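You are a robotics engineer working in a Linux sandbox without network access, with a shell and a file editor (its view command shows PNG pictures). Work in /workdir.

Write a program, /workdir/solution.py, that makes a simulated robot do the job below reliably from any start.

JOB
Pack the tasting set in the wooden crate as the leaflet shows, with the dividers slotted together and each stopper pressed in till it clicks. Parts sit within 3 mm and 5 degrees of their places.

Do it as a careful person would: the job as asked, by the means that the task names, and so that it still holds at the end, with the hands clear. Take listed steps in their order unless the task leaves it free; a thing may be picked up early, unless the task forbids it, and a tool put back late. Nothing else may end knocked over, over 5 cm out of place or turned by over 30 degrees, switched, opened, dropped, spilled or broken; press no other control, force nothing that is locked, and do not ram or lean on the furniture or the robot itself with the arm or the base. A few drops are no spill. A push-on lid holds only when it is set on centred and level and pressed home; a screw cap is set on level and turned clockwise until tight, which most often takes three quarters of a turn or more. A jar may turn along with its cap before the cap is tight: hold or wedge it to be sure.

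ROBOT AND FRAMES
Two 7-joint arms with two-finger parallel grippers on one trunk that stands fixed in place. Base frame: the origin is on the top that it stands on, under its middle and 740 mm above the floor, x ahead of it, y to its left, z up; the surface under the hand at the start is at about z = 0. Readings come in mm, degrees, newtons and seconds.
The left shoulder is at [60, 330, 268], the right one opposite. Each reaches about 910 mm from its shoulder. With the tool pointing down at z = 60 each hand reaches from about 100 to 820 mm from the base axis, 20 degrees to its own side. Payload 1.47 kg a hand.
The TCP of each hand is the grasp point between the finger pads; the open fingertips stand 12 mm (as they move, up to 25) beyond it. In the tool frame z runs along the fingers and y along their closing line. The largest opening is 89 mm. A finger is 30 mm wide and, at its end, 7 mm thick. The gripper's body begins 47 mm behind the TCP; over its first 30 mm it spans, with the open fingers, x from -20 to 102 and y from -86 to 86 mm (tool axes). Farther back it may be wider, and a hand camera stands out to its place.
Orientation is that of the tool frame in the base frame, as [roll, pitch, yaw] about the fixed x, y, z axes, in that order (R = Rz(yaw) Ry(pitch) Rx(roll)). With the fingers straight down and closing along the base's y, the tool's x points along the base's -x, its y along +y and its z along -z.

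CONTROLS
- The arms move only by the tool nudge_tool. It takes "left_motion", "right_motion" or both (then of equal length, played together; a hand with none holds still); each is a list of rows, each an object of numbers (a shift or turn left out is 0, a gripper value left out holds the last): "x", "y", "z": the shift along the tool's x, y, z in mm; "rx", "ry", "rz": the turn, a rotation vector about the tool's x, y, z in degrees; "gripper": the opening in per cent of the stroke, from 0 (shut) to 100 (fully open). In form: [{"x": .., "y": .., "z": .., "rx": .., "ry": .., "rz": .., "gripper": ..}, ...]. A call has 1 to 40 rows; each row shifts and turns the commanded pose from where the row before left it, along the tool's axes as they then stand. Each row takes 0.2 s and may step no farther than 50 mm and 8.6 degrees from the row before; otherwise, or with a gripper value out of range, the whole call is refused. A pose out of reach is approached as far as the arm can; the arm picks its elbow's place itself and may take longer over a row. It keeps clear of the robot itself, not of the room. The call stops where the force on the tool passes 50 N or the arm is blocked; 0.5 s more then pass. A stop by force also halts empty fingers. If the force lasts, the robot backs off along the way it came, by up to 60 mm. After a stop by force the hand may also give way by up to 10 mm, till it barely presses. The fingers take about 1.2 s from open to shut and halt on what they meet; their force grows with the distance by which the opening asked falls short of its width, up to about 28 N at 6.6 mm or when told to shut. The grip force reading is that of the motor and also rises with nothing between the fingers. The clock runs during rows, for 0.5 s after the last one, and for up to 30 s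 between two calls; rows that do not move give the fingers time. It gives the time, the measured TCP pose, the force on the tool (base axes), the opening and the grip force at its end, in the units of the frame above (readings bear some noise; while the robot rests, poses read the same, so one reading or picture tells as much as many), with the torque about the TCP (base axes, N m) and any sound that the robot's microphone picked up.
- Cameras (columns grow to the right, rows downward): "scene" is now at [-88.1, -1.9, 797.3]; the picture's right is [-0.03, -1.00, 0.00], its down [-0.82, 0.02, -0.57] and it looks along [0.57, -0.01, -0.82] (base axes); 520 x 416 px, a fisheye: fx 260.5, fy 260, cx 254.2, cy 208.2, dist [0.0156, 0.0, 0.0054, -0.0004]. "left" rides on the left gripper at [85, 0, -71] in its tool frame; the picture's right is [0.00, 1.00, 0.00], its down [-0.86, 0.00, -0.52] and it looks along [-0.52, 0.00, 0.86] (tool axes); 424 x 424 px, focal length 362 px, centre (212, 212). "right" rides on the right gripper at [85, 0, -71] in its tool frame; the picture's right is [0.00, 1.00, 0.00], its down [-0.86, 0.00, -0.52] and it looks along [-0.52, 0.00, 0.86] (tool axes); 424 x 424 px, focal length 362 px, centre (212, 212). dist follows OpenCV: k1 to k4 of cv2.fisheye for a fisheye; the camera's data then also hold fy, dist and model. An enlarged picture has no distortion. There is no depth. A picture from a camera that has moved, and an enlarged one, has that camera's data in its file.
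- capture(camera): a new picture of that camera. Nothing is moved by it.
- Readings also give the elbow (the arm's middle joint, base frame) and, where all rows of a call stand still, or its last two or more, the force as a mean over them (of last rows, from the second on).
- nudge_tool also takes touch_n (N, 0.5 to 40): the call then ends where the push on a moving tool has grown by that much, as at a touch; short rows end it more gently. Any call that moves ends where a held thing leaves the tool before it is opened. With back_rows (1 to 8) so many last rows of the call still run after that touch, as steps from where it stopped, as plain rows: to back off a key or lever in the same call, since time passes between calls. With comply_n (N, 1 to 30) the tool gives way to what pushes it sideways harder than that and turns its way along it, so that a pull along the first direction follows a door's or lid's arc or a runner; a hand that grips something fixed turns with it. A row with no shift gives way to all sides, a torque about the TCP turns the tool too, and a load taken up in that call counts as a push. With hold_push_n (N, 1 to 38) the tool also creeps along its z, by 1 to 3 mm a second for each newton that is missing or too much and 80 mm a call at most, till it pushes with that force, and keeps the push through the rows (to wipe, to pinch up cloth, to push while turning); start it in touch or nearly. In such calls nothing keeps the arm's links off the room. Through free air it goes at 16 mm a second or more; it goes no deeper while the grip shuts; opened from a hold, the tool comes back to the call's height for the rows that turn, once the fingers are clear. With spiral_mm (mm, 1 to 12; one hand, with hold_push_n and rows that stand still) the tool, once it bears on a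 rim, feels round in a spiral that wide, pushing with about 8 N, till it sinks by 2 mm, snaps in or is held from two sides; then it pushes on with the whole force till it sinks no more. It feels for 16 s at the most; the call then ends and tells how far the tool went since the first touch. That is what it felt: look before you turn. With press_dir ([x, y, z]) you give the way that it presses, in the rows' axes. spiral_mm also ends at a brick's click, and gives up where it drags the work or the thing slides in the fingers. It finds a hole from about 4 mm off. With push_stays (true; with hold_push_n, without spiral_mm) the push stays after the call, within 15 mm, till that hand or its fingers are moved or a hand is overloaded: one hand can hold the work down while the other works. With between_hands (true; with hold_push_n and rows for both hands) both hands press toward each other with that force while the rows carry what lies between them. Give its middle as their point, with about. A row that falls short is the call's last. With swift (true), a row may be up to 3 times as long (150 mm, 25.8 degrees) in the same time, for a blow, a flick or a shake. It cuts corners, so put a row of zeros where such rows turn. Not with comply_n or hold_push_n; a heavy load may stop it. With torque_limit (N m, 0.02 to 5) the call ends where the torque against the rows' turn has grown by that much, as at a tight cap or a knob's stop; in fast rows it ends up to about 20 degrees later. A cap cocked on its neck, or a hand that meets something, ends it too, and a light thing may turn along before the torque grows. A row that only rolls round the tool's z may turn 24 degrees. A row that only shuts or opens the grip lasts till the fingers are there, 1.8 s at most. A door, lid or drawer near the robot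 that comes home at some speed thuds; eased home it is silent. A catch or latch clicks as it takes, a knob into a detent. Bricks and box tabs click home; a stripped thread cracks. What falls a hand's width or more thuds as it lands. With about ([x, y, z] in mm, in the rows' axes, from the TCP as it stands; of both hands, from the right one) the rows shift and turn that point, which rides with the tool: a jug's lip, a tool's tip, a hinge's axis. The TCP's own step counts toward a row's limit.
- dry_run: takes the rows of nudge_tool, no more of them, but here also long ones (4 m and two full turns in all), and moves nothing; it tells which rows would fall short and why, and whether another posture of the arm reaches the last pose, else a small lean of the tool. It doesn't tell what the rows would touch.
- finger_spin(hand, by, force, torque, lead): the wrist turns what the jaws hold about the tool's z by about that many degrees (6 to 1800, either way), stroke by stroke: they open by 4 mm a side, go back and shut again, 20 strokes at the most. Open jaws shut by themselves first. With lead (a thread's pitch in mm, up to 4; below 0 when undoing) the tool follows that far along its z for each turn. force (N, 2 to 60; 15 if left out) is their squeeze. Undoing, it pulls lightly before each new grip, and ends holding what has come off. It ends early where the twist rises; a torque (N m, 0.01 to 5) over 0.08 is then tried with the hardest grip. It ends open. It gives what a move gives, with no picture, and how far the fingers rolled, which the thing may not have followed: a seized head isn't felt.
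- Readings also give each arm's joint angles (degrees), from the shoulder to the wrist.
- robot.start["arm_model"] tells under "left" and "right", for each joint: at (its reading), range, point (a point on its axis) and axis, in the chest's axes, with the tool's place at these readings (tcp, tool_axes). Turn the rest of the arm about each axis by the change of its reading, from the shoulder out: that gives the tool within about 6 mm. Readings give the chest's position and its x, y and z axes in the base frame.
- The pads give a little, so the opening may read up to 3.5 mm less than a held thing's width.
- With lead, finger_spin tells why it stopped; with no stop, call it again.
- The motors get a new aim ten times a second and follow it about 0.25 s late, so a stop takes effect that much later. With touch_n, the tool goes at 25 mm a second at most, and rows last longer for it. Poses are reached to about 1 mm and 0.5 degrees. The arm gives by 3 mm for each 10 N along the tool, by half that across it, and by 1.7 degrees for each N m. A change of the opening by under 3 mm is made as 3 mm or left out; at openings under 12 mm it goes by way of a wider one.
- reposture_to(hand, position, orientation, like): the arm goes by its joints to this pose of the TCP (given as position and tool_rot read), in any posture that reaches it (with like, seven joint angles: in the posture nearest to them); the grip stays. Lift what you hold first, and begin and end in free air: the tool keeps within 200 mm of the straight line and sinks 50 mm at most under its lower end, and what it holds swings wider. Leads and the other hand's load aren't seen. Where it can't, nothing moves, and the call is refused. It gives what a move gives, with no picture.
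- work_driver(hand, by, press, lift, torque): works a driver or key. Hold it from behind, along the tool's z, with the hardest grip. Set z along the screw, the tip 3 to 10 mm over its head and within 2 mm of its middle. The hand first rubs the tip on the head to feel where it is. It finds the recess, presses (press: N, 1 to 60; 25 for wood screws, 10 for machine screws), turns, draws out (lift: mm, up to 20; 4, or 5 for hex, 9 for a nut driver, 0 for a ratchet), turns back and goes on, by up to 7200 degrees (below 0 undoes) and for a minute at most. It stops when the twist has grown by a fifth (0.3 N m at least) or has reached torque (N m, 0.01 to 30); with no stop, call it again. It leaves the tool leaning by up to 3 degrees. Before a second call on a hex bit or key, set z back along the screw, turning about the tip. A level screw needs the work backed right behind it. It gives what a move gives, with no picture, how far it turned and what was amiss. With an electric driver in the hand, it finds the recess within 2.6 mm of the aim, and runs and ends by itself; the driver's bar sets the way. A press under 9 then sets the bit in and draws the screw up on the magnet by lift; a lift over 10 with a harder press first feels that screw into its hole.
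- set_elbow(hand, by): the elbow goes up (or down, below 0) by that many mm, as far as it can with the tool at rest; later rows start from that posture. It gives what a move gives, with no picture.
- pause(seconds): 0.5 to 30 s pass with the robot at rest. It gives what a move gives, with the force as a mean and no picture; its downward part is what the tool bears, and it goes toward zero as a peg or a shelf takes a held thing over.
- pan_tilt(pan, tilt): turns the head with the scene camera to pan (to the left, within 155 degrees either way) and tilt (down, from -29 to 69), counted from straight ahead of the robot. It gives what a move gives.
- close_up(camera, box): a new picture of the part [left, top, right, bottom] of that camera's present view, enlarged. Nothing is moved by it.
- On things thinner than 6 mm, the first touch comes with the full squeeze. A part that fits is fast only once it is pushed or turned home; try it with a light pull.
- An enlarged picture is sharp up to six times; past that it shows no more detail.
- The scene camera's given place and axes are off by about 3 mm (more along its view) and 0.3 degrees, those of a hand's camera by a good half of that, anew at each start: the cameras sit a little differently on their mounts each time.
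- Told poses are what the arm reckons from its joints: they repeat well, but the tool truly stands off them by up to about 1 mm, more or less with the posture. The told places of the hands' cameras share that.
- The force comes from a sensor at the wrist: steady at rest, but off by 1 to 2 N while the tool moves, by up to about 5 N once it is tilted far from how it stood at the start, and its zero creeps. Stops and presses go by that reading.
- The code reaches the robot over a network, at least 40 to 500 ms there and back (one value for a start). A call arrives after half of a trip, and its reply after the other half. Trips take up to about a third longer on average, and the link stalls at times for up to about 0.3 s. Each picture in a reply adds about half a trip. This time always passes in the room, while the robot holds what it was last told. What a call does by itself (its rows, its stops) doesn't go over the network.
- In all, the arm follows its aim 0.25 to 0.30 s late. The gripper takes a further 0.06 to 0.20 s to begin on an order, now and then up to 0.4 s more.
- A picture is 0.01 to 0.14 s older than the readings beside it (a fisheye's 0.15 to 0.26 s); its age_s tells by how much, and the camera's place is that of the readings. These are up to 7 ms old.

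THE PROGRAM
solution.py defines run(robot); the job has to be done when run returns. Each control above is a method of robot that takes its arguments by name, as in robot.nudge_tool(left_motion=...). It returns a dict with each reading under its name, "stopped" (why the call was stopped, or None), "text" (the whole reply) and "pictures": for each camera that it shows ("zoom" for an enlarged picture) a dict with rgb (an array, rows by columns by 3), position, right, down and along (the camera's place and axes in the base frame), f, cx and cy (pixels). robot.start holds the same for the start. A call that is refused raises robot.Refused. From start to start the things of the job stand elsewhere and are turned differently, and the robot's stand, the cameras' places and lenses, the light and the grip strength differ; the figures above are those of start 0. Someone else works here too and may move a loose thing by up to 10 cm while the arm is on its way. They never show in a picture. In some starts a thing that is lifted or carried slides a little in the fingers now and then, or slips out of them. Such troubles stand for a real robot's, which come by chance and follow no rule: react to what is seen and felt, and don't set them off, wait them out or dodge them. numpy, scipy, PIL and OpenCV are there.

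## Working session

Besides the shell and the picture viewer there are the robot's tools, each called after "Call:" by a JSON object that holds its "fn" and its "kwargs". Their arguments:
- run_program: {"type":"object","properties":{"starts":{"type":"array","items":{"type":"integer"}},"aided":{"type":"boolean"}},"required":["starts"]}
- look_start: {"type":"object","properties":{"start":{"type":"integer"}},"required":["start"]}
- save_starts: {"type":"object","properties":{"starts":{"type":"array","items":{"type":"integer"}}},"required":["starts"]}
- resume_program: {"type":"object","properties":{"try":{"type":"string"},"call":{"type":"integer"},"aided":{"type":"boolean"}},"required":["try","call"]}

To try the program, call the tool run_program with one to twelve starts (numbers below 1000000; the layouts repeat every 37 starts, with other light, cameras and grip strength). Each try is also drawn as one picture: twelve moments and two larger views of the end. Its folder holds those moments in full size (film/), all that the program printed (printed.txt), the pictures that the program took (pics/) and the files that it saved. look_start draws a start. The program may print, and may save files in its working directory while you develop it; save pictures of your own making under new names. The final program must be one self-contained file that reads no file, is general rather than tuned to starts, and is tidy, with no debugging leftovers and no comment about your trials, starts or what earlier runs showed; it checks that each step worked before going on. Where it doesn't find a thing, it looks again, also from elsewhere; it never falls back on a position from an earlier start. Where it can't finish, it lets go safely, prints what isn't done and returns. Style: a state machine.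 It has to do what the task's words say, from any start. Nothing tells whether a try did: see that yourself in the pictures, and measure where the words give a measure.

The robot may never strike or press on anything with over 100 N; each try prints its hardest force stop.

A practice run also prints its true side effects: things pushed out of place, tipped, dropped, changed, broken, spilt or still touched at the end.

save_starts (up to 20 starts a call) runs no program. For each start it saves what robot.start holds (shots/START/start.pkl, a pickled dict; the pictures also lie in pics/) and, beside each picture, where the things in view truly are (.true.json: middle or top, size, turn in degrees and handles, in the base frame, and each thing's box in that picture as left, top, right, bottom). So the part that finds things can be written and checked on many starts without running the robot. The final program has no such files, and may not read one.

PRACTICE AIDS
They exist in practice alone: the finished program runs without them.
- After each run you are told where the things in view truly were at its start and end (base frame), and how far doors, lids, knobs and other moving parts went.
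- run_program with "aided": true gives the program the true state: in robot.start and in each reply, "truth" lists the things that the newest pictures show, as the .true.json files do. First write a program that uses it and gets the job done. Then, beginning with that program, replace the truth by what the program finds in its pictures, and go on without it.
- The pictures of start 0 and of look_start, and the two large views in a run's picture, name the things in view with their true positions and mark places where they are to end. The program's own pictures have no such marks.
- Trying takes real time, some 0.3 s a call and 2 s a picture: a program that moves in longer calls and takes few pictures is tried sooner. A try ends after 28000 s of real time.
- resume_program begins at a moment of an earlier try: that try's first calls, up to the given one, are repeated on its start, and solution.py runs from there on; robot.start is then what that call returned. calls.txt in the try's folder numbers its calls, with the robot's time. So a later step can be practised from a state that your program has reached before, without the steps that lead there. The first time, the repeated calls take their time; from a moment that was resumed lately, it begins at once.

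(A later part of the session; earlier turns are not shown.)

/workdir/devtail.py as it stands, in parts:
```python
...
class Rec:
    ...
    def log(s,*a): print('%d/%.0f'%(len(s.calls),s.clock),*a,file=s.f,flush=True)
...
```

Call:
{"fn": "run_program", "kwargs": {"starts": [1,6,7,8,15,17,18,19], "aided": true}}

```text
start 1: the program ran to its end; ended at 1530 s after 833 calls; force stops 0; side effects: none; picture: runs/028_start1/film.png
truly, at the start (base frame, mm): wooden crate middle [365.0, 30.0, 35.0], turned -90.0 degrees; long divider middle [405.0, 298.0, 32.0], turned -90.0 degrees; long divider middle [445.0, 298.0, 32.0], turned -90.0 degrees; short divider middle [285.0, 290.0, 32.0], turned -90.0 degrees; short divider middle [325.0, 290.0, 32.0], turned -90.0 degrees; short divider middle [365.0, 290.0, 32.0], turned -90.0 degrees; blue bottle middle [383.0, -352.0, 57.0], turned 43.0 degrees; blue shot glass middle [149.0, -160.0, 30.0], turned -1.0 degrees; blue shot glass middle [559.0, -239.0, 20.0], turned -92.0 degrees; blue shot glass middle [444.0, -270.0, 39.0], turned 90.0 degrees; green bottle middle [472.0, -354.0, 57.0], turned -92.0 degrees; green shot glass middle [207.0, -241.0, 39.0], turned -169.0 degrees; green shot glass middle [357.0, -142.0, 39.0], turned 90.0 degrees; green shot glass middle [444.0, -206.0, 39.0], turned 90.0 degrees; orange bottle middle [274.0, -311.0, 57.0], turned -42.0 degrees; orange shot glass middle [444.0, -142.0, 39.0], turned 90.0 degrees
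truly, at the end (base frame, mm): wooden crate middle [408.0, 13.0, 35.0], turned -93.0 degrees; long divider middle [380.0, 15.0, 38.0], turned -93.0 degrees; long divider middle [335.0, 22.0, 57.0], turned -88.0 degrees; short divider middle [283.0, 290.0, 32.0], turned -90.0 degrees; short divider middle [323.0, 290.0, 32.0], turned -90.0 degrees; short divider middle [363.0, 290.0, 32.0], turned -90.0 degrees; blue bottle middle [383.0, -352.0, 57.0], turned 44.0 degrees; blue shot glass middle [149.0, -160.0, 30.0], turned -1.0 degrees; blue shot glass middle [559.0, -239.0, 20.0], turned -92.0 degrees; blue shot glass middle [444.0, -269.0, 39.0], turned 90.0 degrees; green bottle middle [472.0, -353.0, 57.0], turned -92.0 degrees; green shot glass middle [207.0, -241.0, 39.0], turned -169.0 degrees; green shot glass middle [356.0, -142.0, 39.0], turned 90.0 degrees; green shot glass middle [444.0, -205.0, 39.0], turned 90.0 degrees; orange bottle middle [274.0, -311.0, 57.0], turned -42.0 degrees; orange shot glass middle [531.0, -475.0, 30.0], turned 90.0 degrees
Trouble in state carry: dropped
Trouble in state seat_divider: the long divider doesn't go in
Trouble in state take: the fingers didn't get hold of the long divider
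Trouble in state choose: nothing of this step can be reached
Trouble in state choose: nothing of this step can be reached
Not done: long divider not seated, short divider not seated, short divider not seated, short divider not seated, orange bottle not packed, green bottle not packed, blue bottle not packed, orange glass not packed, orange glass not packed, orange glass not packed, green glass not packed, green glass not packed, green glass not packed, blue glass not packed, blue glass not packed, blue glass not packed, stopper of the orange bottle not clicked in, stopper of the green bottle not clicked in, stopper of the blue bottle not clicked in
calls 833 clock 1529.5 cpu 123

start 6: the program ran to its end; ended at 808 s after 418 calls; force stops 0; side effects: none; picture: runs/028_start6/film.png
truly, at the start (base frame, mm): wooden crate middle [315.0, 130.0, 35.0], turned -90.0 degrees; long divider middle [355.0, 398.0, 32.0], turned -90.0 degrees; long divider middle [395.0, 398.0, 32.0], turned -90.0 degrees; short divider middle [235.0, 390.0, 32.0], turned -90.0 degrees; short divider middle [275.0, 390.0, 32.0], turned -90.0 degrees; short divider middle [315.0, 390.0, 32.0], turned -90.0 degrees; blue bottle middle [307.0, -234.0, 57.0], turned 90.0 degrees; blue shot glass middle [85.0, -54.0, 30.0], turned -177.0 degrees; blue shot glass middle [307.0, -106.0, 39.0], turned 90.0 degrees; blue shot glass middle [504.0, -194.0, 19.0], turned 98.0 degrees; green bottle middle [378.0, -204.0, 57.0], turned -76.0 degrees; green shot glass middle [89.0, -205.0, 30.0], turned -88.0 degrees; green shot glass middle [307.0, -42.0, 39.0], turned 90.0 degrees; green shot glass middle [394.0, -106.0, 39.0], turned 90.0 degrees; orange bottle middle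 [229.0, -332.0, 22.0], turned 170.0 degrees; orange shot glass middle [394.0, -42.0, 39.0], turned 90.0 degrees
truly, at the end (base frame, mm): wooden crate middle [315.0, 130.0, 35.0], turned -90.0 degrees; long divider middle [353.0, 402.0, 32.0], turned -90.0 degrees; long divider middle [286.0, 130.0, 38.0], turned -90.0 degrees; short divider middle [235.0, 390.0, 32.0], turned -90.0 degrees; short divider middle [275.0, 390.0, 32.0], turned -90.0 degrees; short divider middle [315.0, 390.0, 32.0], turned -90.0 degrees; blue bottle middle [307.0, -234.0, 57.0], turned 90.0 degrees; blue shot glass middle [85.0, -54.0, 30.0], turned -177.0 degrees; blue shot glass middle [307.0, -106.0, 39.0], turned 90.0 degrees; blue shot glass middle [504.0, -194.0, 19.0], turned 98.0 degrees; green bottle middle [378.0, -204.0, 57.0], turned -76.0 degrees; green shot glass middle [89.0, -205.0, 30.0], turned -88.0 degrees; green shot glass middle [307.0, -42.0, 39.0], turned 90.0 degrees; green shot glass middle [394.0, -106.0, 39.0], turned 90.0 degrees; orange bottle middle [229.0, -332.0, 22.0], turned 170.0 degrees; orange shot glass middle [394.0, -42.0, 39.0], turned 90.0 degrees
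Trouble in state carry: dropped
Trouble in state take: the fingers didn't get hold of the long divider
Not done: long divider not seated, short divider not seated, short divider not seated, short divider not seated, orange bottle not packed, green bottle not packed, blue bottle not packed, orange glass not packed, orange glass not packed, orange glass not packed, green glass not packed, green glass not packed, green glass not packed, blue glass not packed, blue glass not packed, blue glass not packed, stopper of the orange bottle not clicked in, stopper of the green bottle not clicked in, stopper of the blue bottle not clicked in
calls 418 clock 807.8 cpu 66

start 7: the program ran to its end; ended at 626 s after 347 calls; force stops 0; side effects: none; picture: runs/028_start7/film.png
truly, at the start (base frame, mm): wooden crate middle [365.0, 130.0, 35.0], turned -90.0 degrees; long divider middle [405.0, 398.0, 32.0], turned -90.0 degrees; long divider middle [445.0, 398.0, 32.0], turned -90.0 degrees; short divider middle [285.0, 390.0, 32.0], turned -90.0 degrees; short divider middle [325.0, 390.0, 32.0], turned -90.0 degrees; short divider middle [365.0, 390.0, 32.0], turned -90.0 degrees; blue bottle middle [411.0, -350.0, 24.0], turned 172.0 degrees; blue shot glass middle [117.0, -103.0, 30.0], turned 41.0 degrees; blue shot glass middle [357.0, -106.0, 39.0], turned 90.0 degrees; blue shot glass middle [444.0, -170.0, 39.0], turned 90.0 degrees; green bottle middle [494.0, -254.0, 57.0], turned -121.0 degrees; green shot glass middle [260.0, -188.0, 39.0], turned -90.0 degrees; green shot glass middle [357.0, -42.0, 39.0], turned 90.0 degrees; green shot glass middle [560.0, -143.0, 20.0], turned 89.0 degrees; orange bottle middle [206.0, -340.0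, 22.0], turned 175.0 degrees; orange shot glass middle [444.0, -42.0, 39.0], turned 90.0 degrees
truly, at the end (base frame, mm): wooden crate middle [366.0, 130.0, 35.0], turned -90.0 degrees; long divider middle [395.0, 130.0, 38.0], turned -90.0 degrees; long divider middle [338.0, 130.0, 38.0], turned -90.0 degrees; short divider middle [285.0, 390.0, 32.0], turned -90.0 degrees; short divider middle [325.0, 390.0, 32.0], turned -90.0 degrees; short divider middle [363.0, 390.0, 32.0], turned -90.0 degrees; blue bottle middle [411.0, -350.0, 24.0], turned 172.0 degrees; blue shot glass middle [117.0, -103.0, 30.0], turned 41.0 degrees; blue shot glass middle [357.0, -106.0, 39.0], turned 90.0 degrees; blue shot glass middle [444.0, -170.0, 39.0], turned 90.0 degrees; green bottle middle [494.0, -254.0, 57.0], turned -121.0 degrees; green shot glass middle [260.0, -188.0, 39.0], turned -90.0 degrees; green shot glass middle [357.0, -42.0, 39.0], turned 90.0 degrees; green shot glass middle [560.0, -143.0, 20.0], turned 89.0 degrees; orange bottle middle [206.0, -340.0, 22.0], turned 175.0 degrees; orange shot glass middle [444.0, -42.0, 39.0], turned 90.0 degrees
Trouble in state carry: dropped
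Not done: short divider not seated, short divider not seated, short divider not seated, orange bottle not packed, green bottle not packed, blue bottle not packed, orange glass not packed, orange glass not packed, orange glass not packed, green glass not packed, green glass not packed, green glass not packed, blue glass not packed, blue glass not packed, blue glass not packed, stopper of the orange bottle not clicked in, stopper of the green bottle not clicked in, stopper of the blue bottle not clicked in
calls 347 clock 626.1 cpu 48

start 8: the program ran to its end; ended at 1288 s after 675 calls; force stops 0; side effects: none; picture: runs/028_start8/film.png
truly, at the start (base frame, mm): wooden crate middle [365.0, 80.0, 35.0], turned -90.0 degrees; long divider middle [405.0, 348.0, 32.0], turned -90.0 degrees; long divider middle [445.0, 348.0, 32.0], turned -90.0 degrees; short divider middle [285.0, 340.0, 32.0], turned -90.0 degrees; short divider middle [325.0, 340.0, 32.0], turned -90.0 degrees; short divider middle [365.0, 340.0, 32.0], turned -90.0 degrees; blue bottle middle [357.0, -284.0, 57.0], turned 90.0 degrees; blue shot glass middle [270.0, -92.0, 39.0], turned 90.0 degrees; blue shot glass middle [357.0, -156.0, 39.0], turned 90.0 degrees; blue shot glass middle [444.0, -244.0, 39.0], turned 158.0 degrees; green bottle middle [463.0, -379.0, 22.0], turned 6.0 degrees; green shot glass middle [98.0, -209.0, 30.0], turned -80.0 degrees; green shot glass middle [357.0, -92.0, 39.0], turned 90.0 degrees; green shot glass middle [475.0, -157.0, 39.0], turned 134.0 degrees; orange bottle middle [277.0, -157.0, 57.0], turned 82.0 degrees; orange shot glass middle [444.0, -92.0, 39.0], turned 90.0 degrees
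truly, at the end (base frame, mm): wooden crate middle [365.0, 80.0, 35.0], turned -90.0 degrees; long divider middle [394.0, 79.0, 38.0], turned -90.0 degrees; long divider middle [337.0, 79.0, 38.0], turned -90.0 degrees; short divider middle [304.0, 340.0, 30.0], turned -90.0 degrees; short divider middle [327.0, 340.0, 32.0], turned -90.0 degrees; short divider middle [365.0, 137.0, 38.0], turned -180.0 degrees; blue bottle middle [357.0, -284.0, 57.0], turned 90.0 degrees; blue shot glass middle [270.0, -92.0, 39.0], turned 90.0 degrees; blue shot glass middle [357.0, -156.0, 39.0], turned 90.0 degrees; blue shot glass middle [444.0, -244.0, 39.0], turned 158.0 degrees; green bottle middle [463.0, -379.0, 22.0], turned 6.0 degrees; green shot glass middle [98.0, -209.0, 30.0], turned -80.0 degrees; green shot glass middle [357.0, -92.0, 39.0], turned 90.0 degrees; green shot glass middle [475.0, -157.0, 39.0], turned 134.0 degrees; orange bottle middle [277.0, -157.0, 57.0], turned 82.0 degrees; orange shot glass middle [444.0, -92.0, 39.0], turned 90.0 degrees
Trouble in state carry: dropped
Trouble in state take: the fingers met something on their way to the short divider
Trouble in state take: the fingers met something on their way to the short divider
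Trouble in state take: the fingers met something on their way to the short divider
Trouble in state take: the fingers met something on their way to the short divider
Not done: short divider not seated, short divider not seated, orange bottle not packed, green bottle not packed, blue bottle not packed, orange glass not packed, orange glass not packed, orange glass not packed, green glass not packed, green glass not packed, green glass not packed, blue glass not packed, blue glass not packed, blue glass not packed, stopper of the orange bottle not clicked in, stopper of the green bottle not clicked in, stopper of the blue bottle not clicked in
calls 675 clock 1288.0 cpu 94

start 15: the program ran to its end; ended at 576 s after 316 calls; force stops 0; side effects: none; picture: runs/028_start15/film.png
truly, at the start (base frame, mm): wooden crate middle [365.0, 30.0, 35.0], turned -90.0 degrees; long divider middle [405.0, 298.0, 32.0], turned -90.0 degrees; long divider middle [445.0, 298.0, 32.0], turned -90.0 degrees; short divider middle [285.0, 290.0, 32.0], turned -90.0 degrees; short divider middle [325.0, 290.0, 32.0], turned -90.0 degrees; short divider middle [365.0, 290.0, 32.0], turned -90.0 degrees; blue bottle middle [331.0, -335.0, 57.0], turned -81.0 degrees; blue shot glass middle [270.0, -142.0, 39.0], turned 90.0 degrees; blue shot glass middle [357.0, -206.0, 39.0], turned 90.0 degrees; blue shot glass middle [444.0, -270.0, 39.0], turned 90.0 degrees; green bottle middle [482.0, -366.0, 57.0], turned -5.0 degrees; green shot glass middle [149.0, -208.0, 20.0], turned -91.0 degrees; green shot glass middle [357.0, -142.0, 39.0], turned 90.0 degrees; green shot glass middle [444.0, -206.0, 39.0], turned 90.0 degrees; orange bottle middle [259.0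, -425.0, 22.0], turned -2.0 degrees; orange shot glass middle [444.0, -142.0, 39.0], turned 90.0 degrees
truly, at the end (base frame, mm): wooden crate middle [365.0, 30.0, 35.0], turned -90.0 degrees; long divider middle [405.0, 298.0, 32.0], turned -90.0 degrees; long divider middle [337.0, 30.0, 38.0], turned -90.0 degrees; short divider middle [285.0, 290.0, 32.0], turned -90.0 degrees; short divider middle [325.0, 290.0, 32.0], turned -90.0 degrees; short divider middle [363.0, 290.0, 32.0], turned -90.0 degrees; blue bottle middle [331.0, -335.0, 57.0], turned -81.0 degrees; blue shot glass middle [270.0, -142.0, 39.0], turned 90.0 degrees; blue shot glass middle [357.0, -206.0, 39.0], turned 90.0 degrees; blue shot glass middle [444.0, -270.0, 39.0], turned 90.0 degrees; green bottle middle [482.0, -366.0, 57.0], turned -5.0 degrees; green shot glass middle [149.0, -208.0, 20.0], turned -91.0 degrees; green shot glass middle [357.0, -142.0, 39.0], turned 90.0 degrees; green shot glass middle [444.0, -206.0, 39.0], turned 90.0 degrees; orange bottle middle [259.0, -425.0, 22.0], turned -2.0 degrees; orange shot glass middle [444.0, -142.0, 39.0], turned 90.0 degrees
Trouble in state carry: dropped
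Not done: long divider not seated, short divider not seated, short divider not seated, short divider not seated, orange bottle not packed, green bottle not packed, blue bottle not packed, orange glass not packed, orange glass not packed, orange glass not packed, green glass not packed, green glass not packed, green glass not packed, blue glass not packed, blue glass not packed, blue glass not packed, stopper of the orange bottle not clicked in, stopper of the green bottle not clicked in, stopper of the blue bottle not clicked in
calls 316 clock 576.3 cpu 56

start 17: the program ran to its end; ended at 996 s after 610 calls; force stops 0; side effects: none; picture: runs/028_start17/film.png
truly, at the start (base frame, mm): wooden crate middle [365.0, 30.0, 35.0], turned -90.0 degrees; long divider middle [405.0, 298.0, 32.0], turned -90.0 degrees; long divider middle [445.0, 298.0, 32.0], turned -90.0 degrees; short divider middle [285.0, 290.0, 32.0], turned -90.0 degrees; short divider middle [325.0, 290.0, 32.0], turned -90.0 degrees; short divider middle [365.0, 290.0, 32.0], turned -90.0 degrees; blue bottle middle [385.0, -343.0, 57.0], turned 160.0 degrees; blue shot glass middle [270.0, -142.0, 39.0], turned 90.0 degrees; blue shot glass middle [413.0, -209.0, 39.0], turned 98.0 degrees; blue shot glass middle [444.0, -270.0, 39.0], turned 90.0 degrees; green bottle middle [493.0, -336.0, 57.0], turned 126.0 degrees; green shot glass middle [267.0, -252.0, 39.0], turned -158.0 degrees; green shot glass middle [357.0, -142.0, 39.0], turned 90.0 degrees; green shot glass middle [555.0, -269.0, 19.0], turned 89.0 degrees; orange bottle middle [296.0, -344.0, 57.0], turned 10.0 degrees; orange shot glass middle [444.0, -142.0, 39.0], turned 90.0 degrees
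truly, at the end (base frame, mm): wooden crate middle [365.0, 30.0, 35.0], turned -90.0 degrees; long divider middle [420.0, 213.0, 49.0], turned -74.0 degrees; long divider middle [336.0, 31.0, 38.0], turned -90.0 degrees; short divider middle [285.0, 290.0, 32.0], turned -90.0 degrees; short divider middle [325.0, 290.0, 32.0], turned -90.0 degrees; short divider middle [363.0, 290.0, 32.0], turned -90.0 degrees; blue bottle middle [385.0, -343.0, 57.0], turned 160.0 degrees; blue shot glass middle [270.0, -142.0, 39.0], turned 90.0 degrees; blue shot glass middle [413.0, -209.0, 39.0], turned 98.0 degrees; blue shot glass middle [444.0, -270.0, 39.0], turned 90.0 degrees; green bottle middle [493.0, -336.0, 57.0], turned 126.0 degrees; green shot glass middle [267.0, -252.0, 39.0], turned -158.0 degrees; green shot glass middle [357.0, -142.0, 39.0], turned 90.0 degrees; green shot glass middle [555.0, -269.0, 19.0], turned 89.0 degrees; orange bottle middle [296.0, -344.0, 57.0], turned 10.0 degrees; orange shot glass middle [444.0, -142.0, 39.0], turned 90.0 degrees
Trouble in state carry: dropped
Trouble in state seat_divider: the long divider doesn't go in
Trouble in state recover: stopped in row 9 (left hand): the held thing left the tool; the commanded pose is now the measured one
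Trouble in state take: the fingers didn't get hold of the long divider
Trouble in state take: stopped in row 1 (left hand): the held thing left the tool; the commanded pose is now the measured one
Not done: long divider not seated, long divider not seated, short divider not seated, short divider not seated, short divider not seated, orange bottle not packed, green bottle not packed, blue bottle not packed, orange glass not packed, orange glass not packed, orange glass not packed, green glass not packed, green glass not packed, green glass not packed, blue glass not packed, blue glass not packed, blue glass not packed, stopper of the orange bottle not clicked in, stopper of the green bottle not clicked in, stopper of the blue bottle not clicked in
calls 610 clock 996.2 cpu 90

start 18: the program ran to its end; ended at 417 s after 242 calls; force stops 0; side effects: none; picture: runs/028_start18/film.png
truly, at the start (base frame, mm): wooden crate middle [365.0, 30.0, 35.0], turned -90.0 degrees; long divider middle [405.0, 298.0, 32.0], turned -90.0 degrees; long divider middle [445.0, 298.0, 32.0], turned -90.0 degrees; short divider middle [285.0, 290.0, 32.0], turned -90.0 degrees; short divider middle [325.0, 290.0, 32.0], turned -90.0 degrees; short divider middle [365.0, 290.0, 32.0], turned -90.0 degrees; blue bottle middle [326.0, -432.0, 29.0], turned -13.0 degrees; blue shot glass middle [262.0, -183.0, 39.0], turned 128.0 degrees; blue shot glass middle [502.0, -244.0, 39.0], turned 84.0 degrees; blue shot glass middle [556.0, -342.0, 20.0], turned 72.0 degrees; green bottle middle [465.0, -444.0, 22.0], turned -179.0 degrees; green shot glass middle [245.0, -283.0, 39.0], turned -4.0 degrees; green shot glass middle [357.0, -142.0, 39.0], turned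 90.0 degrees; green shot glass middle [444.0, -206.0, 39.0], turned 90.0 degrees; orange bottle middle [186.0, -436.0, 22.0], turned 164.0 degrees; orange shot glass middle [444.0, -142.0, 39.0], turned 90.0 degrees
truly, at the end (base frame, mm): wooden crate middle [365.0, 30.0, 35.0], turned -90.0 degrees; long divider middle [394.0, 30.0, 38.0], turned -90.0 degrees; long divider middle [336.0, 31.0, 38.0], turned -90.0 degrees; short divider middle [379.0, 118.0, 62.0], turned -175.0 degrees; short divider middle [325.0, 290.0, 32.0], turned -90.0 degrees; short divider middle [365.0, 290.0, 32.0], turned -90.0 degrees; blue bottle middle [326.0, -432.0, 29.0], turned -13.0 degrees; blue shot glass middle [262.0, -183.0, 39.0], turned 128.0 degrees; blue shot glass middle [502.0, -244.0, 39.0], turned 84.0 degrees; blue shot glass middle [556.0, -342.0, 20.0], turned 72.0 degrees; green bottle middle [465.0, -444.0, 22.0], turned -179.0 degrees; green shot glass middle [245.0, -283.0, 39.0], turned -4.0 degrees; green shot glass middle [357.0, -142.0, 39.0], turned 90.0 degrees; green shot glass middle [444.0, -206.0, 39.0], turned 90.0 degrees; orange shot glass middle [444.0, -142.0, 39.0], turned 90.0 degrees; orange shot glass middle [149.0, -264.0, 30.0], turned 119.0 degrees
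Trouble in state carry: dropped
Trouble in state survey: no way leads there
Trouble in state survey: no way leads there
Trouble in state survey: no way leads there
Trouble in state survey: no way leads there
The hand could not be cleared: no way leads there
Not done: short divider not seated, short divider not seated, short divider not seated, orange bottle not packed, green bottle not packed, blue bottle not packed, orange glass not packed, orange glass not packed, orange glass not packed, green glass not packed, green glass not packed, green glass not packed, blue glass not packed, blue glass not packed, blue glass not packed, stopper of the orange bottle not clicked in, stopper of the green bottle not clicked in, stopper of the blue bottle not clicked in
calls 242 clock 415.3 cpu 34

start 19: the program ran to its end; ended at 1372 s after 708 calls; force stops 0; side effects: none; picture: runs/028_start19/film.png
truly, at the start (base frame, mm): wooden crate middle [365.0, 30.0, 35.0], turned -90.0 degrees; long divider middle [405.0, 298.0, 32.0], turned -90.0 degrees; long divider middle [445.0, 298.0, 32.0], turned -90.0 degrees; short divider middle [285.0, 290.0, 32.0], turned -90.0 degrees; short divider middle [325.0, 290.0, 32.0], turned -90.0 degrees; short divider middle [365.0, 290.0, 32.0], turned -90.0 degrees; blue bottle middle [357.0, -334.0, 57.0], turned 90.0 degrees; blue shot glass middle [121.0, -190.0, 30.0], turned 136.0 degrees; blue shot glass middle [334.0, -263.0, 39.0], turned 97.0 degrees; blue shot glass middle [474.0, -299.0, 39.0], turned 164.0 degrees; green bottle middle [497.0, -426.0, 22.0], turned 3.0 degrees; green shot glass middle [173.0, -214.0, 20.0], turned 74.0 degrees; green shot glass middle [357.0, -142.0, 39.0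], turned 90.0 degrees; green shot glass middle [503.0, -229.0, 39.0], turned -89.0 degrees; orange bottle middle [272.0, -426.0, 22.0], turned 177.0 degrees; orange shot glass middle [444.0, -142.0, 39.0], turned 90.0 degrees
truly, at the end (base frame, mm): wooden crate middle [365.0, 67.0, 35.0], turned -89.0 degrees; long divider middle [394.0, 66.0, 38.0], turned -89.0 degrees; long divider middle [337.0, 65.0, 38.0], turned -89.0 degrees; short divider middle [364.0, 123.0, 38.0], turned -179.0 degrees; short divider middle [335.0, 182.0, 63.0], turned -141.0 degrees; short divider middle [366.0, 66.0, 38.0], turned -179.0 degrees; blue bottle middle [357.0, -334.0, 57.0], turned 90.0 degrees; blue shot glass middle [121.0, -190.0, 30.0], turned 136.0 degrees; blue shot glass middle [334.0, -263.0, 39.0], turned 97.0 degrees; blue shot glass middle [474.0, -299.0, 39.0], turned 164.0 degrees; green bottle middle [497.0, -426.0, 22.0], turned 3.0 degrees; green shot glass middle [173.0, -213.0, 20.0], turned 74.0 degrees; green shot glass middle [357.0, -142.0, 39.0], turned 90.0 degrees; green shot glass middle [503.0, -229.0, 39.0], turned -89.0 degrees; orange bottle middle [272.0, -426.0, 22.0], turned 177.0 degrees; orange shot glass middle [444.0, -142.0, 39.0], turned 90.0 degrees
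Trouble in state carry: dropped
Trouble in state choose: nothing of this step can be reached
Trouble in state take: the fingers didn't get hold of the short divider
Trouble in state choose: nothing of this step can be reached
Trouble in state take: the fingers didn't get hold of the short divider
Not done: short divider not seated, orange bottle not packed, green bottle not packed, blue bottle not packed, orange glass not packed, orange glass not packed, orange glass not packed, green glass not packed, green glass not packed, green glass not packed, blue glass not packed, blue glass not packed, blue glass not packed, stopper of the orange bottle not clicked in, stopper of the green bottle not clicked in, stopper of the blue bottle not clicked in
calls 708 clock 1371.5 cpu 96
```

```bash
cd /workdir && cat > fl.sh <<'EOF'
#!/bin/bash
# fl.sh run_start [n]: the log from the DROP on, without routine lines
sed -n '/DROP/,$p' runs/$1/log.txt | grep -v -E " fit | identify|^      |  mat |  crate |STATE (survey|take_stock|choose|recover|find_rack)|  rack |  shift|  plan .*None|drift|REPOSTURE" | sed 's/ cpu [0-9]*//; s/ divider//g; s/  */ /g' | cut -c1-${3:-170} | head -${2:-40}
EOF
chmod +x fl.sh; for s in 7 15 6; do echo == $s; ./fl.sh 028_start$s; done
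```

```text
== 7
174/319 DROP 2 ('rack', -12, 25, -10)
178/326 gap 0.0
252/470 STATE find_fallen
269/494 fallen long mid [384.3 397.7 38.2] tilt 58 along [-0.0, -1.0, 0.0] 001.8 true [383.0, 398.0, 37.0] tilt 56 q0.74
269/494 rescue left w45 c5/7/5 tool [397.9 495.3 59.1] z [-0.53, -0.0, -0.85] way [0. 0. 1.]
269/494 STATE take
276/506 refit long mid [384.4 398.1 38.2] tilt 58 along [-0.0, -1.0, 0.0] 001.9 true [383.0, 398.0, 37.0] tilt 56 by [0.1 0.3 0. ] 0deg q0.68
276/506 div long [403.4 398. 26.2] yaw -90.1 q [0.19, 0.17] err [20.4 0. 11.7] tilt 56
278/512 felt 7.4
279/514 gap 44.7
284/519 HELD long [407.1 398.5 102.3] yaw -90.0 changed 7.0 err [20.1 0.5 12.8] tilt 56 gap 44.7
284/519 STATE hand_over
289/528 HELD long [355.6 3. 244.4] yaw -80.0 changed 7.0 err [16.6 3. 7.9] tilt 44 gap 44.7
298/542 refit long mid [339.3 0.6 260. ] tilt 37 along [0.17, -0.98, -0.02] 001.2 true [339.0, 0.0, 259.0] tilt 44 by [-0.7 0.4 -0.4] 8deg q0.36
303/552 gap 4.7
303/552 STATE withdraw
312/570 STATE carry
317/575 HELD long [395.5 129.7 133.7] yaw -90.1 changed 0.9 err [0.5 0.7 3.2] tilt 1 gap 2.9
318/575 STATE seat_divider
323/584 lower 44.8 xy [0.5 0.2] F [-2.3, -0.2, 0.3]
327/592 sink 3.3
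331/598 STATE tamp_divider
335/602 gap 0.0
339/610 lower -0.1 xy [0.4 1.1] F [-0.2, -0.4, 0.9]
== 15
129/246 DROP 1 ('mid', 0.5, 0, 10, 130)
133/254 gap 0.0
193/354 STATE find_fallen
209/379 fallen long mid [399.1 172.9 71.4] tilt 58 along [-0.14, 0.95, -0.29] 001.9 true [400.0, 172.0, 70.0] tilt 58 q0.76
209/379 STATE find_fallen
226/412 fallen long mid [399.6 172.9 67.7] tilt 68 along [-0.15, 0.96, -0.22] 002.5 true [400.0, 172.0, 70.0] tilt 58 q0.76
226/412 rescue left w45 c5/5/5 tool [402.7 126.7 99.2] z [0.22, -0.19, -0.96] way [0. 0. 1.]
226/412 STATE take
232/425 refit long mid [400.3 173.3 67.7] tilt 68 along [-0.15, 0.96, -0.22] 002.7 true [400.0, 172.0, 70.0] tilt 58 by [0.6 0.4 0. ] 0deg q0.94
232/425 div long [380. 168.1 59.4] yaw 99.0 q [0.13, 0.11] err [-20. -3.9 11.9] tilt 58
236/432 felt 7.4
237/434 gap 42.2
240/437 HELD long [378.4 168.2 136.8] yaw 99.0 changed 7.7 err [-19.6 -3.8 12.3] tilt 59 gap 42.2
240/437 STATE hand_over
243/442 HELD long [331.4 10.2 242.7] yaw 39.9 changed 7.7 err [-6.6 11.2 4.2] tilt 29 gap 42.2
251/451 refit long mid [339.5 -0.7 260.2] tilt 29 along [0.8, 0.6, -0.05] 001.7 true [338.0, -1.0, 261.0] tilt 29 by [-1.1 0.1 0.1] 11deg q0.58
255/459 gap 2.9
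255/459 STATE withdraw
264/480 STATE carry
272/488 STATE seat_divider
278/502 lower 0.0 xy [0.3 1.2] F [-0.4, 0.6, 1.1]
281/507 STATE tamp_divider
286/516 gap 0.0
289/522 lower 0.3 xy [-0. -0.2] F [-0.8, 0.3, 0.2]
== 6
144/305 DROP 1 ('rack', -12, 25, -10)
148/312 gap 0.0
208/427 plan long [350.4 396.9 9. ] yaw -90.1 left b0 w3 c0/5/4 lean 0/0 way [0. 0. 1.] to long [285.7 130.5 63. ] yaw -90.0
208/427 STATE take
215/436 div long [351.2 396.9 9. ] yaw -90.3 q [0.39, 0.57] err [-2.8 -1.1 -0.5] tilt 4
221/451 gap 6.4
222/454 TROUBLE take the fingers didn't get hold of the long
288/575 STATE find_fallen
302/598 fallen long mid [376.2 397.9 31.1] tilt 70 along [-0.01, -1.0, 0.0] 001.6 true [376.0, 399.0, 30.0] tilt 72 q0.85
302/598 rescue None
302/598 rescue None
302/598 rescue left w0 c0/4/7 tool [375.5 271.4 49.2] z [0.0, -0.0, -1.0] way [0. 0. 1.]
302/598 STATE take
309/613 refit long mid [376. 398. 31.1] tilt 70 along [0.0, -1.0, 0.0] 001.5 true [376.0, 399.0, 30.0] tilt 72 by [-0.3 0.1 0. ] 0deg q0.89
309/613 div long [397.1 398. 23.3] yaw -89.9 q [0.15, 0.15] err [21.1 -1. 15.8] tilt 72
312/620 gap 0.0
312/620 STATE drag
314/624 gap 0.0
330/655 STATE find_fallen
344/676 fallen long mid [377. 432.6 30.4] tilt 69 along [0.0, -1.0, 0.0] 001.8 true [376.0, 434.0, 30.0] tilt 73 q0.73
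344/676 rescue left w45 c5/5/5 tool [385.7 542.1 53.5] z [-0.36, -0.0, -0.93] way [0. 0. 1.]
344/676 STATE take
351/689 refit long mid [376.4 432.7 30.4] tilt 69 along [0.0, -1.0, 0.0] 001.4 true [376.0, 434.0, 30.0] tilt 73 by [-0.6 0.2 0. ] 0deg q0.80
351/689 div long [397.4 432.8 22.4] yaw -89.8 q [0.14, 0.12] err [21.4 -1.2 14.9] tilt 73
355/697 felt 7.0
356/699 gap 45.2
359/702 HELD long [400.1 432.6 99. ] yaw -89.7 changed 7.2 err [21.1 -0.4 14.5] tilt 73 gap 45.2
359/702 STATE hand_over
362/709 HELD long [356. 3. 243.8] yaw -79.8 changed 7.2 err [14. 3. 6.3] tilt 49 gap 45.2
371/723 refit long mid [341.1 -0.1 261.8] tilt 53 along [0.18, -0.98, 0.0] 002.0 true [342.0, 0.0, 260.0] tilt 49 by [ 0.8 -0.3 2.1] 8deg q0.39
375/732 gap 3.6
375/732 STATE withdraw
385/751 STATE carry
392/759 HELD long [284.8 130.6 133.3] yaw -90.1 changed 0.9 err [-0.2 0.6 2.8] tilt 0 gap 2.8
393/759 STATE seat_divider
397/772 lower 2.4 xy [0.5 1. ] F [0.3, 0.0, 0.6]
401/778 STATE tamp_divider
406/784 gap 0.0
410/791 lower 0.8 xy [ 0.2 -0.4] F [0.5, 0.0, 0.5]
```

```bash
cd /workdir && for s in 1 17; do echo == $s; ./fl.sh 028_start$s 75; done
```

```text
== 1
136/284 DROP 1 ('rack', 12, 35, 12)
140/293 gap 0.0
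202/412 STATE find_fallen
217/439 fallen long mid [433.7 298.4 28.3] tilt 62 along [0.01, 1.0, -0.01] 008.2 true [426.0, 299.0, 31.0] tilt 70 q0.61
217/439 rescue None
217/439 rescue None
217/439 rescue left w0 c0/4/7 tool [433. 171.9 46.9] z [-0.0, -0.0, -1.0] way [0. 0. 1.]
217/439 STATE take
224/454 refit long mid [433.9 298.5 28.3] tilt 62 along [-0.0, 1.0, -0.01] 008.4 true [426.0, 299.0, 31.0] tilt 70 by [0.2 0.1 0. ] 0deg q0.69
224/454 div long [453.9 298.4 17.9] yaw 90.0 q [0.17, 0.16] err [27.9 -0.6 9.4] tilt 70
226/461 gap 0.0
226/461 STATE drag
228/465 gap 0.0
241/486 STATE find_fallen
255/511 fallen long mid [430.8 334.1 28.8] tilt 68 along [-0.03, 1.0, 0.02] 005.0 true [426.0, 334.0, 30.0] tilt 73 q0.71
255/511 rescue left w45 c5/5/5 tool [436.6 443.5 53.8] z [-0.37, 0.0, -0.93] way [0. 0. 1.]
255/511 STATE take
262/524 refit long mid [431. 334.1 28.8] tilt 68 along [-0.03, 1.0, 0.02] 005.1 true [426.0, 334.0, 30.0] tilt 73 by [0.2 0. 0. ] 0deg q0.73
262/524 div long [451.9 334.8 20.5] yaw 91.5 q [0.15, 0.14] err [25.9 0.8 13. ] tilt 73
264/531 felt 8.1
265/533 gap 45.6
268/536 HELD long [455.7 334.7 98.5] yaw 91.6 changed 9.3 err [24.7 0.7 15. ] tilt 74 gap 45.6
268/536 STATE hand_over
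273/546 HELD long [356.4 3.1 244. ] yaw 100.2 changed 9.3 err [19.4 3.1 5.5] tilt 50 gap 45.6
282/561 refit long mid [337.9 -1.4 261.3] tilt 54 along [-0.16, 0.99, -0.02] 001.7 true [337.0, 0.0, 261.0] tilt 50 by [-2.9 -1.7 1.3] 9deg q0.40
286/572 gap 3.6
286/572 STATE withdraw
294/589 STATE carry
300/595 STATE carry
308/603 STATE seat_divider
313/614 lower 46.9 xy [ 1. -0.2] F [-0.4, -0.9, 0.1]
317/619 sink 45.7
321/625 sink 36.1
325/631 sink 29.2
329/636 sink 24.1
331/640 STATE carry
337/643 STATE seat_divider
342/654 lower 46.7 xy [0.4 0.5] F [-0.6, -0.2, 0.1]
346/660 sink 36.4
350/666 sink 23.8
354/671 sink 24.0
358/676 sink 24.1
361/681 STATE carry
367/684 STATE carry
374/690 STATE seat_divider
377/700 lower 35.5 xy [ 0.3 -0.4] F [-0.7, -2.7, 0.5]
381/706 sink 22.7
385/711 sink 22.3
389/716 sink 22.7
393/721 sink 22.6
396/726 STATE carry
402/729 STATE seat_divider
408/744 lower 23.1 xy [-0.3 -0.3] F [-0.5, 0.0, 0.7]
412/749 sink 23.2
416/754 sink 23.4
420/759 sink 23.6
424/764 sink 23.4
428/770 STATE carry
434/773 STATE seat_divider
437/784 lower 22.4 xy [ 1.2 -0.6] F [-0.6, -0.6, 1.3]
441/789 sink 22.6
445/794 sink 22.6
449/799 sink 22.6
453/805 sink 22.5
456/809 STATE carry
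463/814 STATE seat_divider
467/823 lower 50.5 xy [ 0.2 -0. ] F [-0.5, -0.1, 0.2]
471/830 sink 29.2
475/835 sink 29.5
479/840 sink 29.1
483/845 sink 29.4
485/849 TROUBLE seat_divider the long doesn't go in
490/855 STATE set_down
491/858 lower 26.1 xy [-0.3 0.3] F [-0.3, -0.2, 0.6]
548/969 STATE find_fallen
== 17
119/226 DROP 1 ('mid', 1.0, 15, 15, 120)
123/235 gap 0.0
183/340 STATE find_fallen
198/365 fallen long mid [315.5 36.6 17.6] tilt 77 along [-0.0, 1.0, 0.0] 030.3 true [337.0, 30.0, 38.0] tilt 0 q0.46
198/365 plan long [405. 298.3 9. ] yaw -90.0 left b0 w3 c0/3/4 lean 0/0 way [0. 0. 1.] to long [336. 30.3 63. ] yaw -89.9
198/365 STATE take
205/377 div long [404.8 298.3 9. ] yaw -90.1 q [0.36, 0.44] err [-0.2 0.3 -0.5] tilt 0
207/383 gap 2.8
210/386 STATE carry
217/393 STATE seat_divider
222/403 lower 45.3 xy [ 0.3 -0.3] F [0.2, 0.3, 1.3]
226/408 sink 45.1
230/412 sink 45.0
234/417 sink 44.8
238/421 sink 44.7
240/424 STATE carry
247/430 STATE seat_divider
250/437 lower 44.6 xy [-0. 0.1] F [0.2, 0.4, 1.2]
254/442 sink 44.8
258/446 sink 44.9
262/451 sink 45.2
266/455 sink 44.7
268/458 STATE carry
275/464 STATE seat_divider
278/472 lower 44.8 xy [0.5 0. ] F [0.1, 0.3, 1.2]
282/476 sink 44.8
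286/480 sink 45.1
290/485 sink 44.9
294/489 sink 45.2
296/492 STATE carry
302/497 STATE seat_divider
307/507 lower 44.7 xy [ 1.1 -0.2] F [0.1, 0.2, 1.0]
311/511 sink 44.9
315/516 sink 44.7
319/520 sink 44.9
323/525 sink 44.8
327/530 STATE carry
334/536 STATE seat_divider
339/545 lower 44.9 xy [-0.3 0.7] F [-0.1, 0.1, 0.8]
343/550 sink 44.6
347/554 sink 44.8
351/558 sink 44.8
355/563 sink 45.2
358/567 STATE carry
365/573 STATE seat_divider
370/582 lower 44.8 xy [ 1. -0.4] F [0.1, 0.3, 1.1]
374/587 sink 44.8
378/591 sink 44.8
382/596 sink 44.7
386/600 sink 44.9
388/603 TROUBLE seat_divider the long doesn't go in
391/607 TROUBLE recover stopped in row 9 (left hand): the held thing left the tool; the commanded pose is now the measured one
449/707 STATE find_fallen
464/730 fallen long mid [412. 181.4 72.7] tilt 26 along [0.01, -0.93, 0.37] 000.5 true [412.0, 181.0, 73.0] tilt 29 q0.49
464/730 STATE find_fallen
481/767 fallen long mid [410.5 182.2 72.1] tilt 124 along [0.02, -0.92, 0.38] 002.2 true [412.0, 181.0, 73.0] tilt 29 q0.64
481/767 rescue left w44 c6/13/5 tool [405.4 140.5 107.6] z [0.33, -0.36, -0.87] way [0. 0. 1.]
481/767 STATE take
488/780 refit long mid [410.9 182. 72.1] tilt 124 along [0.03, -0.92, 0.38] 001.8 true [412.0, 181.0, 73.0] tilt 29 by [ 0.4 -0.2 0. ] 1deg q0.64
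488/780 div long [428.5 187.8 84.8] yaw -88.2 q [0.13, 0.1] err [16.5 6.8 34.3] tilt 29
491/787 felt 7.3
492/790 gap 3.6
493/793 TROUBLE take the fingers didn't get hold of the long
555/899 STATE find_fallen
570/923 fallen long mid [371.1 273.2 37.5] tilt 83 along [-0.0, -1.0, 0.0] 102.1 true [404.0, 183.0, 72.0] tilt 28 q0.45
570/923 STATE find_fallen
588/953 fallen long mid [393.3 272.7 39.5] tilt 98 along [0.06, -1.0, -0.02] 096.0 true [404.0, 183.0, 72.0] tilt 28 q0.47
588/953 rescue left w45 c5/11/5 tool [402.4 175.2 62.5] z [-0.14, 0.01, -0.99] way [0. 0. 1.]
588/953 STATE take
596/968 refit long mid [392.9 273. 39.5] tilt 98 along [0.04, -1.0, -0.02] 096.3 true [404.0, 183.0, 72.0] tilt 28 by [-0.4 0.2 0. ] 1deg q0.41
596/968 div long [370.6 271.9 42.5] yaw -87.5 q [0.13, 0.11] err [-33.4 88.9 -7. ] tilt 28
599/975 felt 7.5
600/977 TROUBLE take stopped in row 1 (left hand): the held thing left the tool; the commanded pose is now the measured one
```

```bash
cd /workdir && for s in 8 19 18; do echo == $s; ./fl.sh 028_start$s 42 | grep -v -E " div |sink"; done; grep -h "  rack " runs/028_start{15,17,6}/log.txt | sed 's/ divider//g; s/  */ /g; s/ 9\. //g' | cut -c1-220; grep "  crate" runs/028_start1/log.txt | sed -n 1,14p
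```

```text
== 8
212/411 DROP 3 ('rack', 12, 25, 10)
216/420 gap 0.0
301/585 STATE find_fallen
319/619 fallen short mid [311.2 337.2 43.4] tilt 52 along [0.0, 1.0, 0.0] 006.1 true [308.0, 340.0, 39.0] tilt 50 q0.84
319/619 plan short [365.9 338. 9. ] yaw -90.3 left b0 w3 c0/4/4 lean 0/0 way [0. 0. 1.] to short [364.9 136.5 63. ] yaw 0.0
319/619 STATE take
330/639 gap 2.7
333/642 STATE carry
340/650 STATE seat_divider
346/666 lower 0.4 xy [ 0.5 -0.5] F [0.6, 1.0, 1.0]
350/673 STATE tamp_divider
356/680 gap 0.0
359/687 lower 1.8 xy [-0.3 0.4] F [0.7, 0.7, 0.2]
377/716 STATE find_fallen
396/749 fallen short mid [365.7 155.8 66.1] tilt 69 along [1.0, -0.01, -0.0] 033.8 true [365.0, 137.0, 38.0] tilt 0 q0.61
396/749 plan short [328.8 339. 9. ] yaw -90.2 left b0 w3 c0/6/3 lean 0/0 way [0. 0. 1.] to short [364.5 79.3 63. ] yaw -0.1
396/749 STATE take
404/767 TROUBLE take the fingers met something on their way to the short
467/883 STATE find_fallen
483/913 fallen short mid [365.7 155.9 66.7] tilt 69 along [1.0, -0.01, -0.0] 034.3 true [365.0, 137.0, 38.0] tilt 0 q0.58
483/913 plan short [330.8 340.2 9. ] yaw -90.3 left b0 w3 c0/6/4 lean 0/0 way [0. 0. 1.] to short [364.7 79.6 63. ] yaw -0.0
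483/913 STATE take
492/933 TROUBLE take the fingers met something on their way to the short
556/1055 STATE find_fallen
570/1082 fallen short mid [366.2 155.9 66.7] tilt 69 along [1.0, -0.01, 0.01] 034.4 true [365.0, 137.0, 38.0] tilt 0 q0.58
570/1082 plan short [330.7 339.4 9. ] yaw -90.2 left b0 w3 c0/26/4 lean 0/0 way [0. 0. 1.] to short [364.9 79.4 63. ] yaw -0.0
570/1082 STATE take
580/1103 TROUBLE take the fingers met something on their way to the short
642/1218 STATE find_fallen
659/1250 fallen short mid [365.5 155.9 66.6] tilt 69 along [1.0, -0.01, -0.0] 034.3 true [365.0, 137.0, 38.0] tilt 0 q0.59
659/1250 plan short [330.7 340.3 9. ] yaw -90.3 left b0 w3 c0/26/4 lean 0/0 way [0. 0. 1.] to short [364.9 79.5 63. ] yaw -0.0
659/1250 STATE take
667/1269 TROUBLE take the fingers met something on their way to the short
== 19
255/498 DROP 4 ('mid', 0.6, 0, 10, 140)
259/508 gap 0.0
318/621 STATE find_fallen
333/649 fallen short mid [336.6 147.4 63.5] tilt 90 along [-0.79, -0.61, 0.0] 000.8 true [337.0, 147.0, 63.0] tilt 90 q0.92
333/649 plan short [364.3 289.5 9. ] yaw -89.9 left b0 w3 c0/4/4 lean 0/0 way [0. 0. 1.] to short [364.3 30.6 63. ] yaw 0.2
333/649 STATE take
345/671 gap 2.9
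349/676 STATE carry
356/684 STATE seat_divider
361/696 lower 40.0 xy [-0. -0.7] F [-0.4, 0.1, -0.1]
368/710 STATE tamp_divider
372/717 gap 0.0
376/725 lower 0.1 xy [ 0.4 -0.6] F [-0.8, 0.1, 0.9]
389/748 STATE find_fallen
405/778 fallen short mid [365.5 63.7 61.1] tilt 85 along [1.0, 0.0, 0.0] 032.9 true [365.0, 87.0, 38.0] tilt 0 q0.64
405/778 rescue None
405/778 rescue None
405/778 TROUBLE choose nothing of this step can be reached
468/903 STATE find_fallen
484/934 fallen short mid [365.7 54.7 60.3] tilt 92 along [1.0, 0.0, 0.0] 033.3 true [366.0, 30.0, 38.0] tilt 1 q0.62
484/934 rescue left w45 c3/10/4 tool [417.5 54.2 85.5] z [0.0, 0.03, -1.0] way [0. 0. 1.]
484/934 STATE take
491/946 refit short mid [365.6 54.8 60.3] tilt 92 along [1.0, 0.01, 0.0] 033.4 true [366.0, 30.0, 38.0] tilt 1 by [-0.1 0.1 0. ] 0deg q0.63
495/955 felt 4.3
497/959 gap 0.0
498/961 TROUBLE take the fingers didn't get hold of the short
556/1075 STATE find_fallen
573/1108 fallen short mid [365.1 71.1 60.6] tilt 82 along [1.0, 0.04, 0.01] 031.0 true [367.0, 50.0, 38.0] tilt 3 q0.62
573/1108 rescue None
573/1108 rescue None
573/1108 plan stopper [237.7 -55.4 23.1] ax [-0.04, -0.1, 0.99] right b0 w24 c0/6/1 lean 6/0 way [0. 0. 1.] to stopper [ 590. -310. 13.] ax [0.0, 0.0, 1.0]
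573/1108 STATE take
592/1151 gap 24.0
596/1154 STATE carry
603/1165 STATE set_down
608/1176 lower 1.7 xy [0.9 0.6] F [-0.4, 0.9, 0.3]
612/1182 rescue None
612/1182 rescue None
612/1182 TROUBLE choose nothing of this step can be reached
== 18
219/398 DROP 3 ('mid', 1.0, 15, 15, 120)
223/408 gap 0.0
225/409 DRY left hand would fall short: row 3, 4 (row 3: joint 1, 6 at its end (1 is at the shoulder); short by 31.0 mm and 8.0 degrees; another posture of the arm reache
226/409 DRY left hand would fall short: row 1 (row 1: joint 1, 6 at its end (1 is at the shoulder); short by 81.0 mm and 0.0 degrees; another posture of the arm reaches t
227/409 DRY left hand would fall short: row 3, 4 (row 3: joint 1, 6 at its end (1 is at the shoulder); short by 31.0 mm and 8.0 degrees; another posture of the arm reache
227/409 NO WAY [-130. 750. 330.]
227/409 TROUBLE survey no way leads there
229/411 DRY left hand would fall short: row 3, 4 (row 3: joint 1, 6 at its end (1 is at the shoulder); short by 31.0 mm and 8.0 degrees; another posture of the arm reache
230/411 DRY left hand would fall short: row 1 (row 1: joint 1, 6 at its end (1 is at the shoulder); short by 81.0 mm and 0.0 degrees; another posture of the arm reaches t
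231/411 DRY left hand would fall short: row 3, 4 (row 3: joint 1, 6 at its end (1 is at the shoulder); short by 31.0 mm and 8.0 degrees; another posture of the arm reache
231/411 NO WAY [-130. 750. 330.]
231/411 TROUBLE survey no way leads there
233/413 DRY left hand would fall short: row 3, 4 (row 3: joint 1, 6 at its end (1 is at the shoulder); short by 31.0 mm and 8.0 degrees; another posture of the arm reache
234/413 DRY left hand would fall short: row 1 (row 1: joint 1, 6 at its end (1 is at the shoulder); short by 81.0 mm and 0.0 degrees; another posture of the arm reaches t
235/413 DRY left hand would fall short: row 3, 4 (row 3: joint 1, 6 at its end (1 is at the shoulder); short by 31.0 mm and 8.0 degrees; another posture of the arm reache
235/413 NO WAY [-130. 750. 330.]
235/413 TROUBLE survey no way leads there
237/415 DRY left hand would fall short: row 3, 4 (row 3: joint 1, 6 at its end (1 is at the shoulder); short by 31.0 mm and 8.0 degrees; another posture of the arm reache
238/415 DRY left hand would fall short: row 1 (row 1: joint 1, 6 at its end (1 is at the shoulder); short by 81.0 mm and 0.0 degrees; another posture of the arm reaches t
239/415 DRY left hand would fall short: row 3, 4 (row 3: joint 1, 6 at its end (1 is at the shoulder); short by 31.0 mm and 8.0 degrees; another posture of the arm reache
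239/415 NO WAY [-130. 750. 330.]
239/415 TROUBLE survey no way leads there
240/415 DRY left hand would fall short: row 3, 4 (row 3: joint 1, 6 at its end (1 is at the shoulder); short by 31.0 mm and 8.0 degrees; another posture of the arm reache
241/415 DRY left hand would fall short: row 1 (row 1: joint 1, 6 at its end (1 is at the shoulder); short by 81.0 mm and 0.0 degrees; another posture of the arm reaches t
242/415 DRY left hand would fall short: row 3, 4 (row 3: joint 1, 6 at its end (1 is at the shoulder); short by 31.0 mm and 8.0 degrees; another posture of the arm reache
242/415 NO WAY [-130. 750. 330.]
117/229 rack ['short [364.7 290.2] yaw -89.6', 'short [324.6 290.1] yaw -89.8', 'short [284.7 290.1] yaw -89.8', 'long [404.7 298.6] yaw -89.8', 'long [444.7 298.9] yaw -89.7']
193/354 rack ['short [361.1 290.] yaw -89.7', 'short [324.7 290.] yaw -89.7', 'short [284.7 290.2] yaw -89.7']
310/557 rack ['short [360.4 289.9] yaw -89.7', 'short [324.6 290.] yaw -89.8', 'short [284.6 290.] yaw -89.8', 'long [404.4 298.6] yaw -89.7']
108/209 rack ['short [365. 289.7] yaw -89.8', 'short [324.9 289.7] yaw -89.9', 'short [285.1 290.1] yaw -89.8', 'long [404.9 298.3] yaw -90.1', 'long [445. 298.4] yaw -90.1']
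183/340 rack ['short [365. 289.8] yaw -89.8', 'short [325. 289.8] yaw -89.8', 'short [285.1 290.] yaw -89.8', 'long [405. 298.3] yaw -90.0']
449/707 rack ['short [325. 289.7] yaw -89.9', 'short [365.1 289.5] yaw -89.9', 'short [285.1 290.2] yaw -89.8']
555/899 rack ['short [365. 289.8] yaw -89.8', 'short [324.9 289.6] yaw -89.9', 'short [284.9 289.8] yaw -89.9']
132/287 rack ['short [313.7 388.6] yaw -90.0', 'short [273.7 388.7] yaw -90.1', 'short [233.9 389.3] yaw -89.9', 'long [353.5 397.2] yaw -90.2', 'long [393.5 397.5] yaw -90.2']
208/427 rack ['short [313.5 388.6] yaw -90.0', 'short [273.6 388.7] yaw -90.0', 'short [233.7 389.3] yaw -89.9', 'long [350.4 396.9] yaw -90.1', 'long [350.4 396.9] yaw -90.1']
288/575 rack ['short [313.7 388.7] yaw -89.9', 'short [273.8 388.8] yaw -90.1', 'short [234. 389.2] yaw -89.9', 'long [349.2 397.2] yaw -90.2']
330/655 rack ['short [313.8 388.7] yaw -90.0', 'short [273.7 388.8] yaw -90.0', 'short [234.1 389.4] yaw -89.9', 'long [348.8 400.7] yaw -90.0']
19/41   crate find_crate [364.8  34. ] -90.1 q0.61 [array([365.,  30.])]
51/101   crate survey [365.4  29.7] -90.1 q0.61 [array([365.,  30.])]
150/311   crate find_crate [365.5  29.5] -90.2 q0.61 [array([365.,  30.])]
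183/371   crate survey [365.2  29.7] -90.0 q0.61 [array([365.,  30.])]
300/595   crate sight_crate [377.8  27.4] -92.1 q0.17 [array([412.,  12.])]
300/595   crate find_crate [377.3  12.6] -92.2 q0.41 [array([412.,  12.])]
308/603   crate sight_crate [377.3  12.7] -92.1 q0.37 [array([412.,  12.])]
308/603   crate sight_crate [368.1   7.1] -84.3 q0.12 [array([412.,  12.])]
337/643   crate sight_crate [377.6  12.6] -92.1 q0.34 [array([412.,  12.])]
337/643   crate sight_crate [374.7  12.5] -91.2 q0.20 [array([412.,  12.])]
367/684   crate sight_crate [386.6  15.3] -93.0 q0.38 [array([411.,  14.])]
367/684   crate find_crate [412.2  14. ] -92.6 q0.59 [array([411.,  14.])]
501/875   crate find_crate [410.  12.] -93.0 q0.61 [array([409.,  13.])]
531/930   crate survey [409.5  12.2] -92.8 q0.59 [array([409.,  13.])]
```

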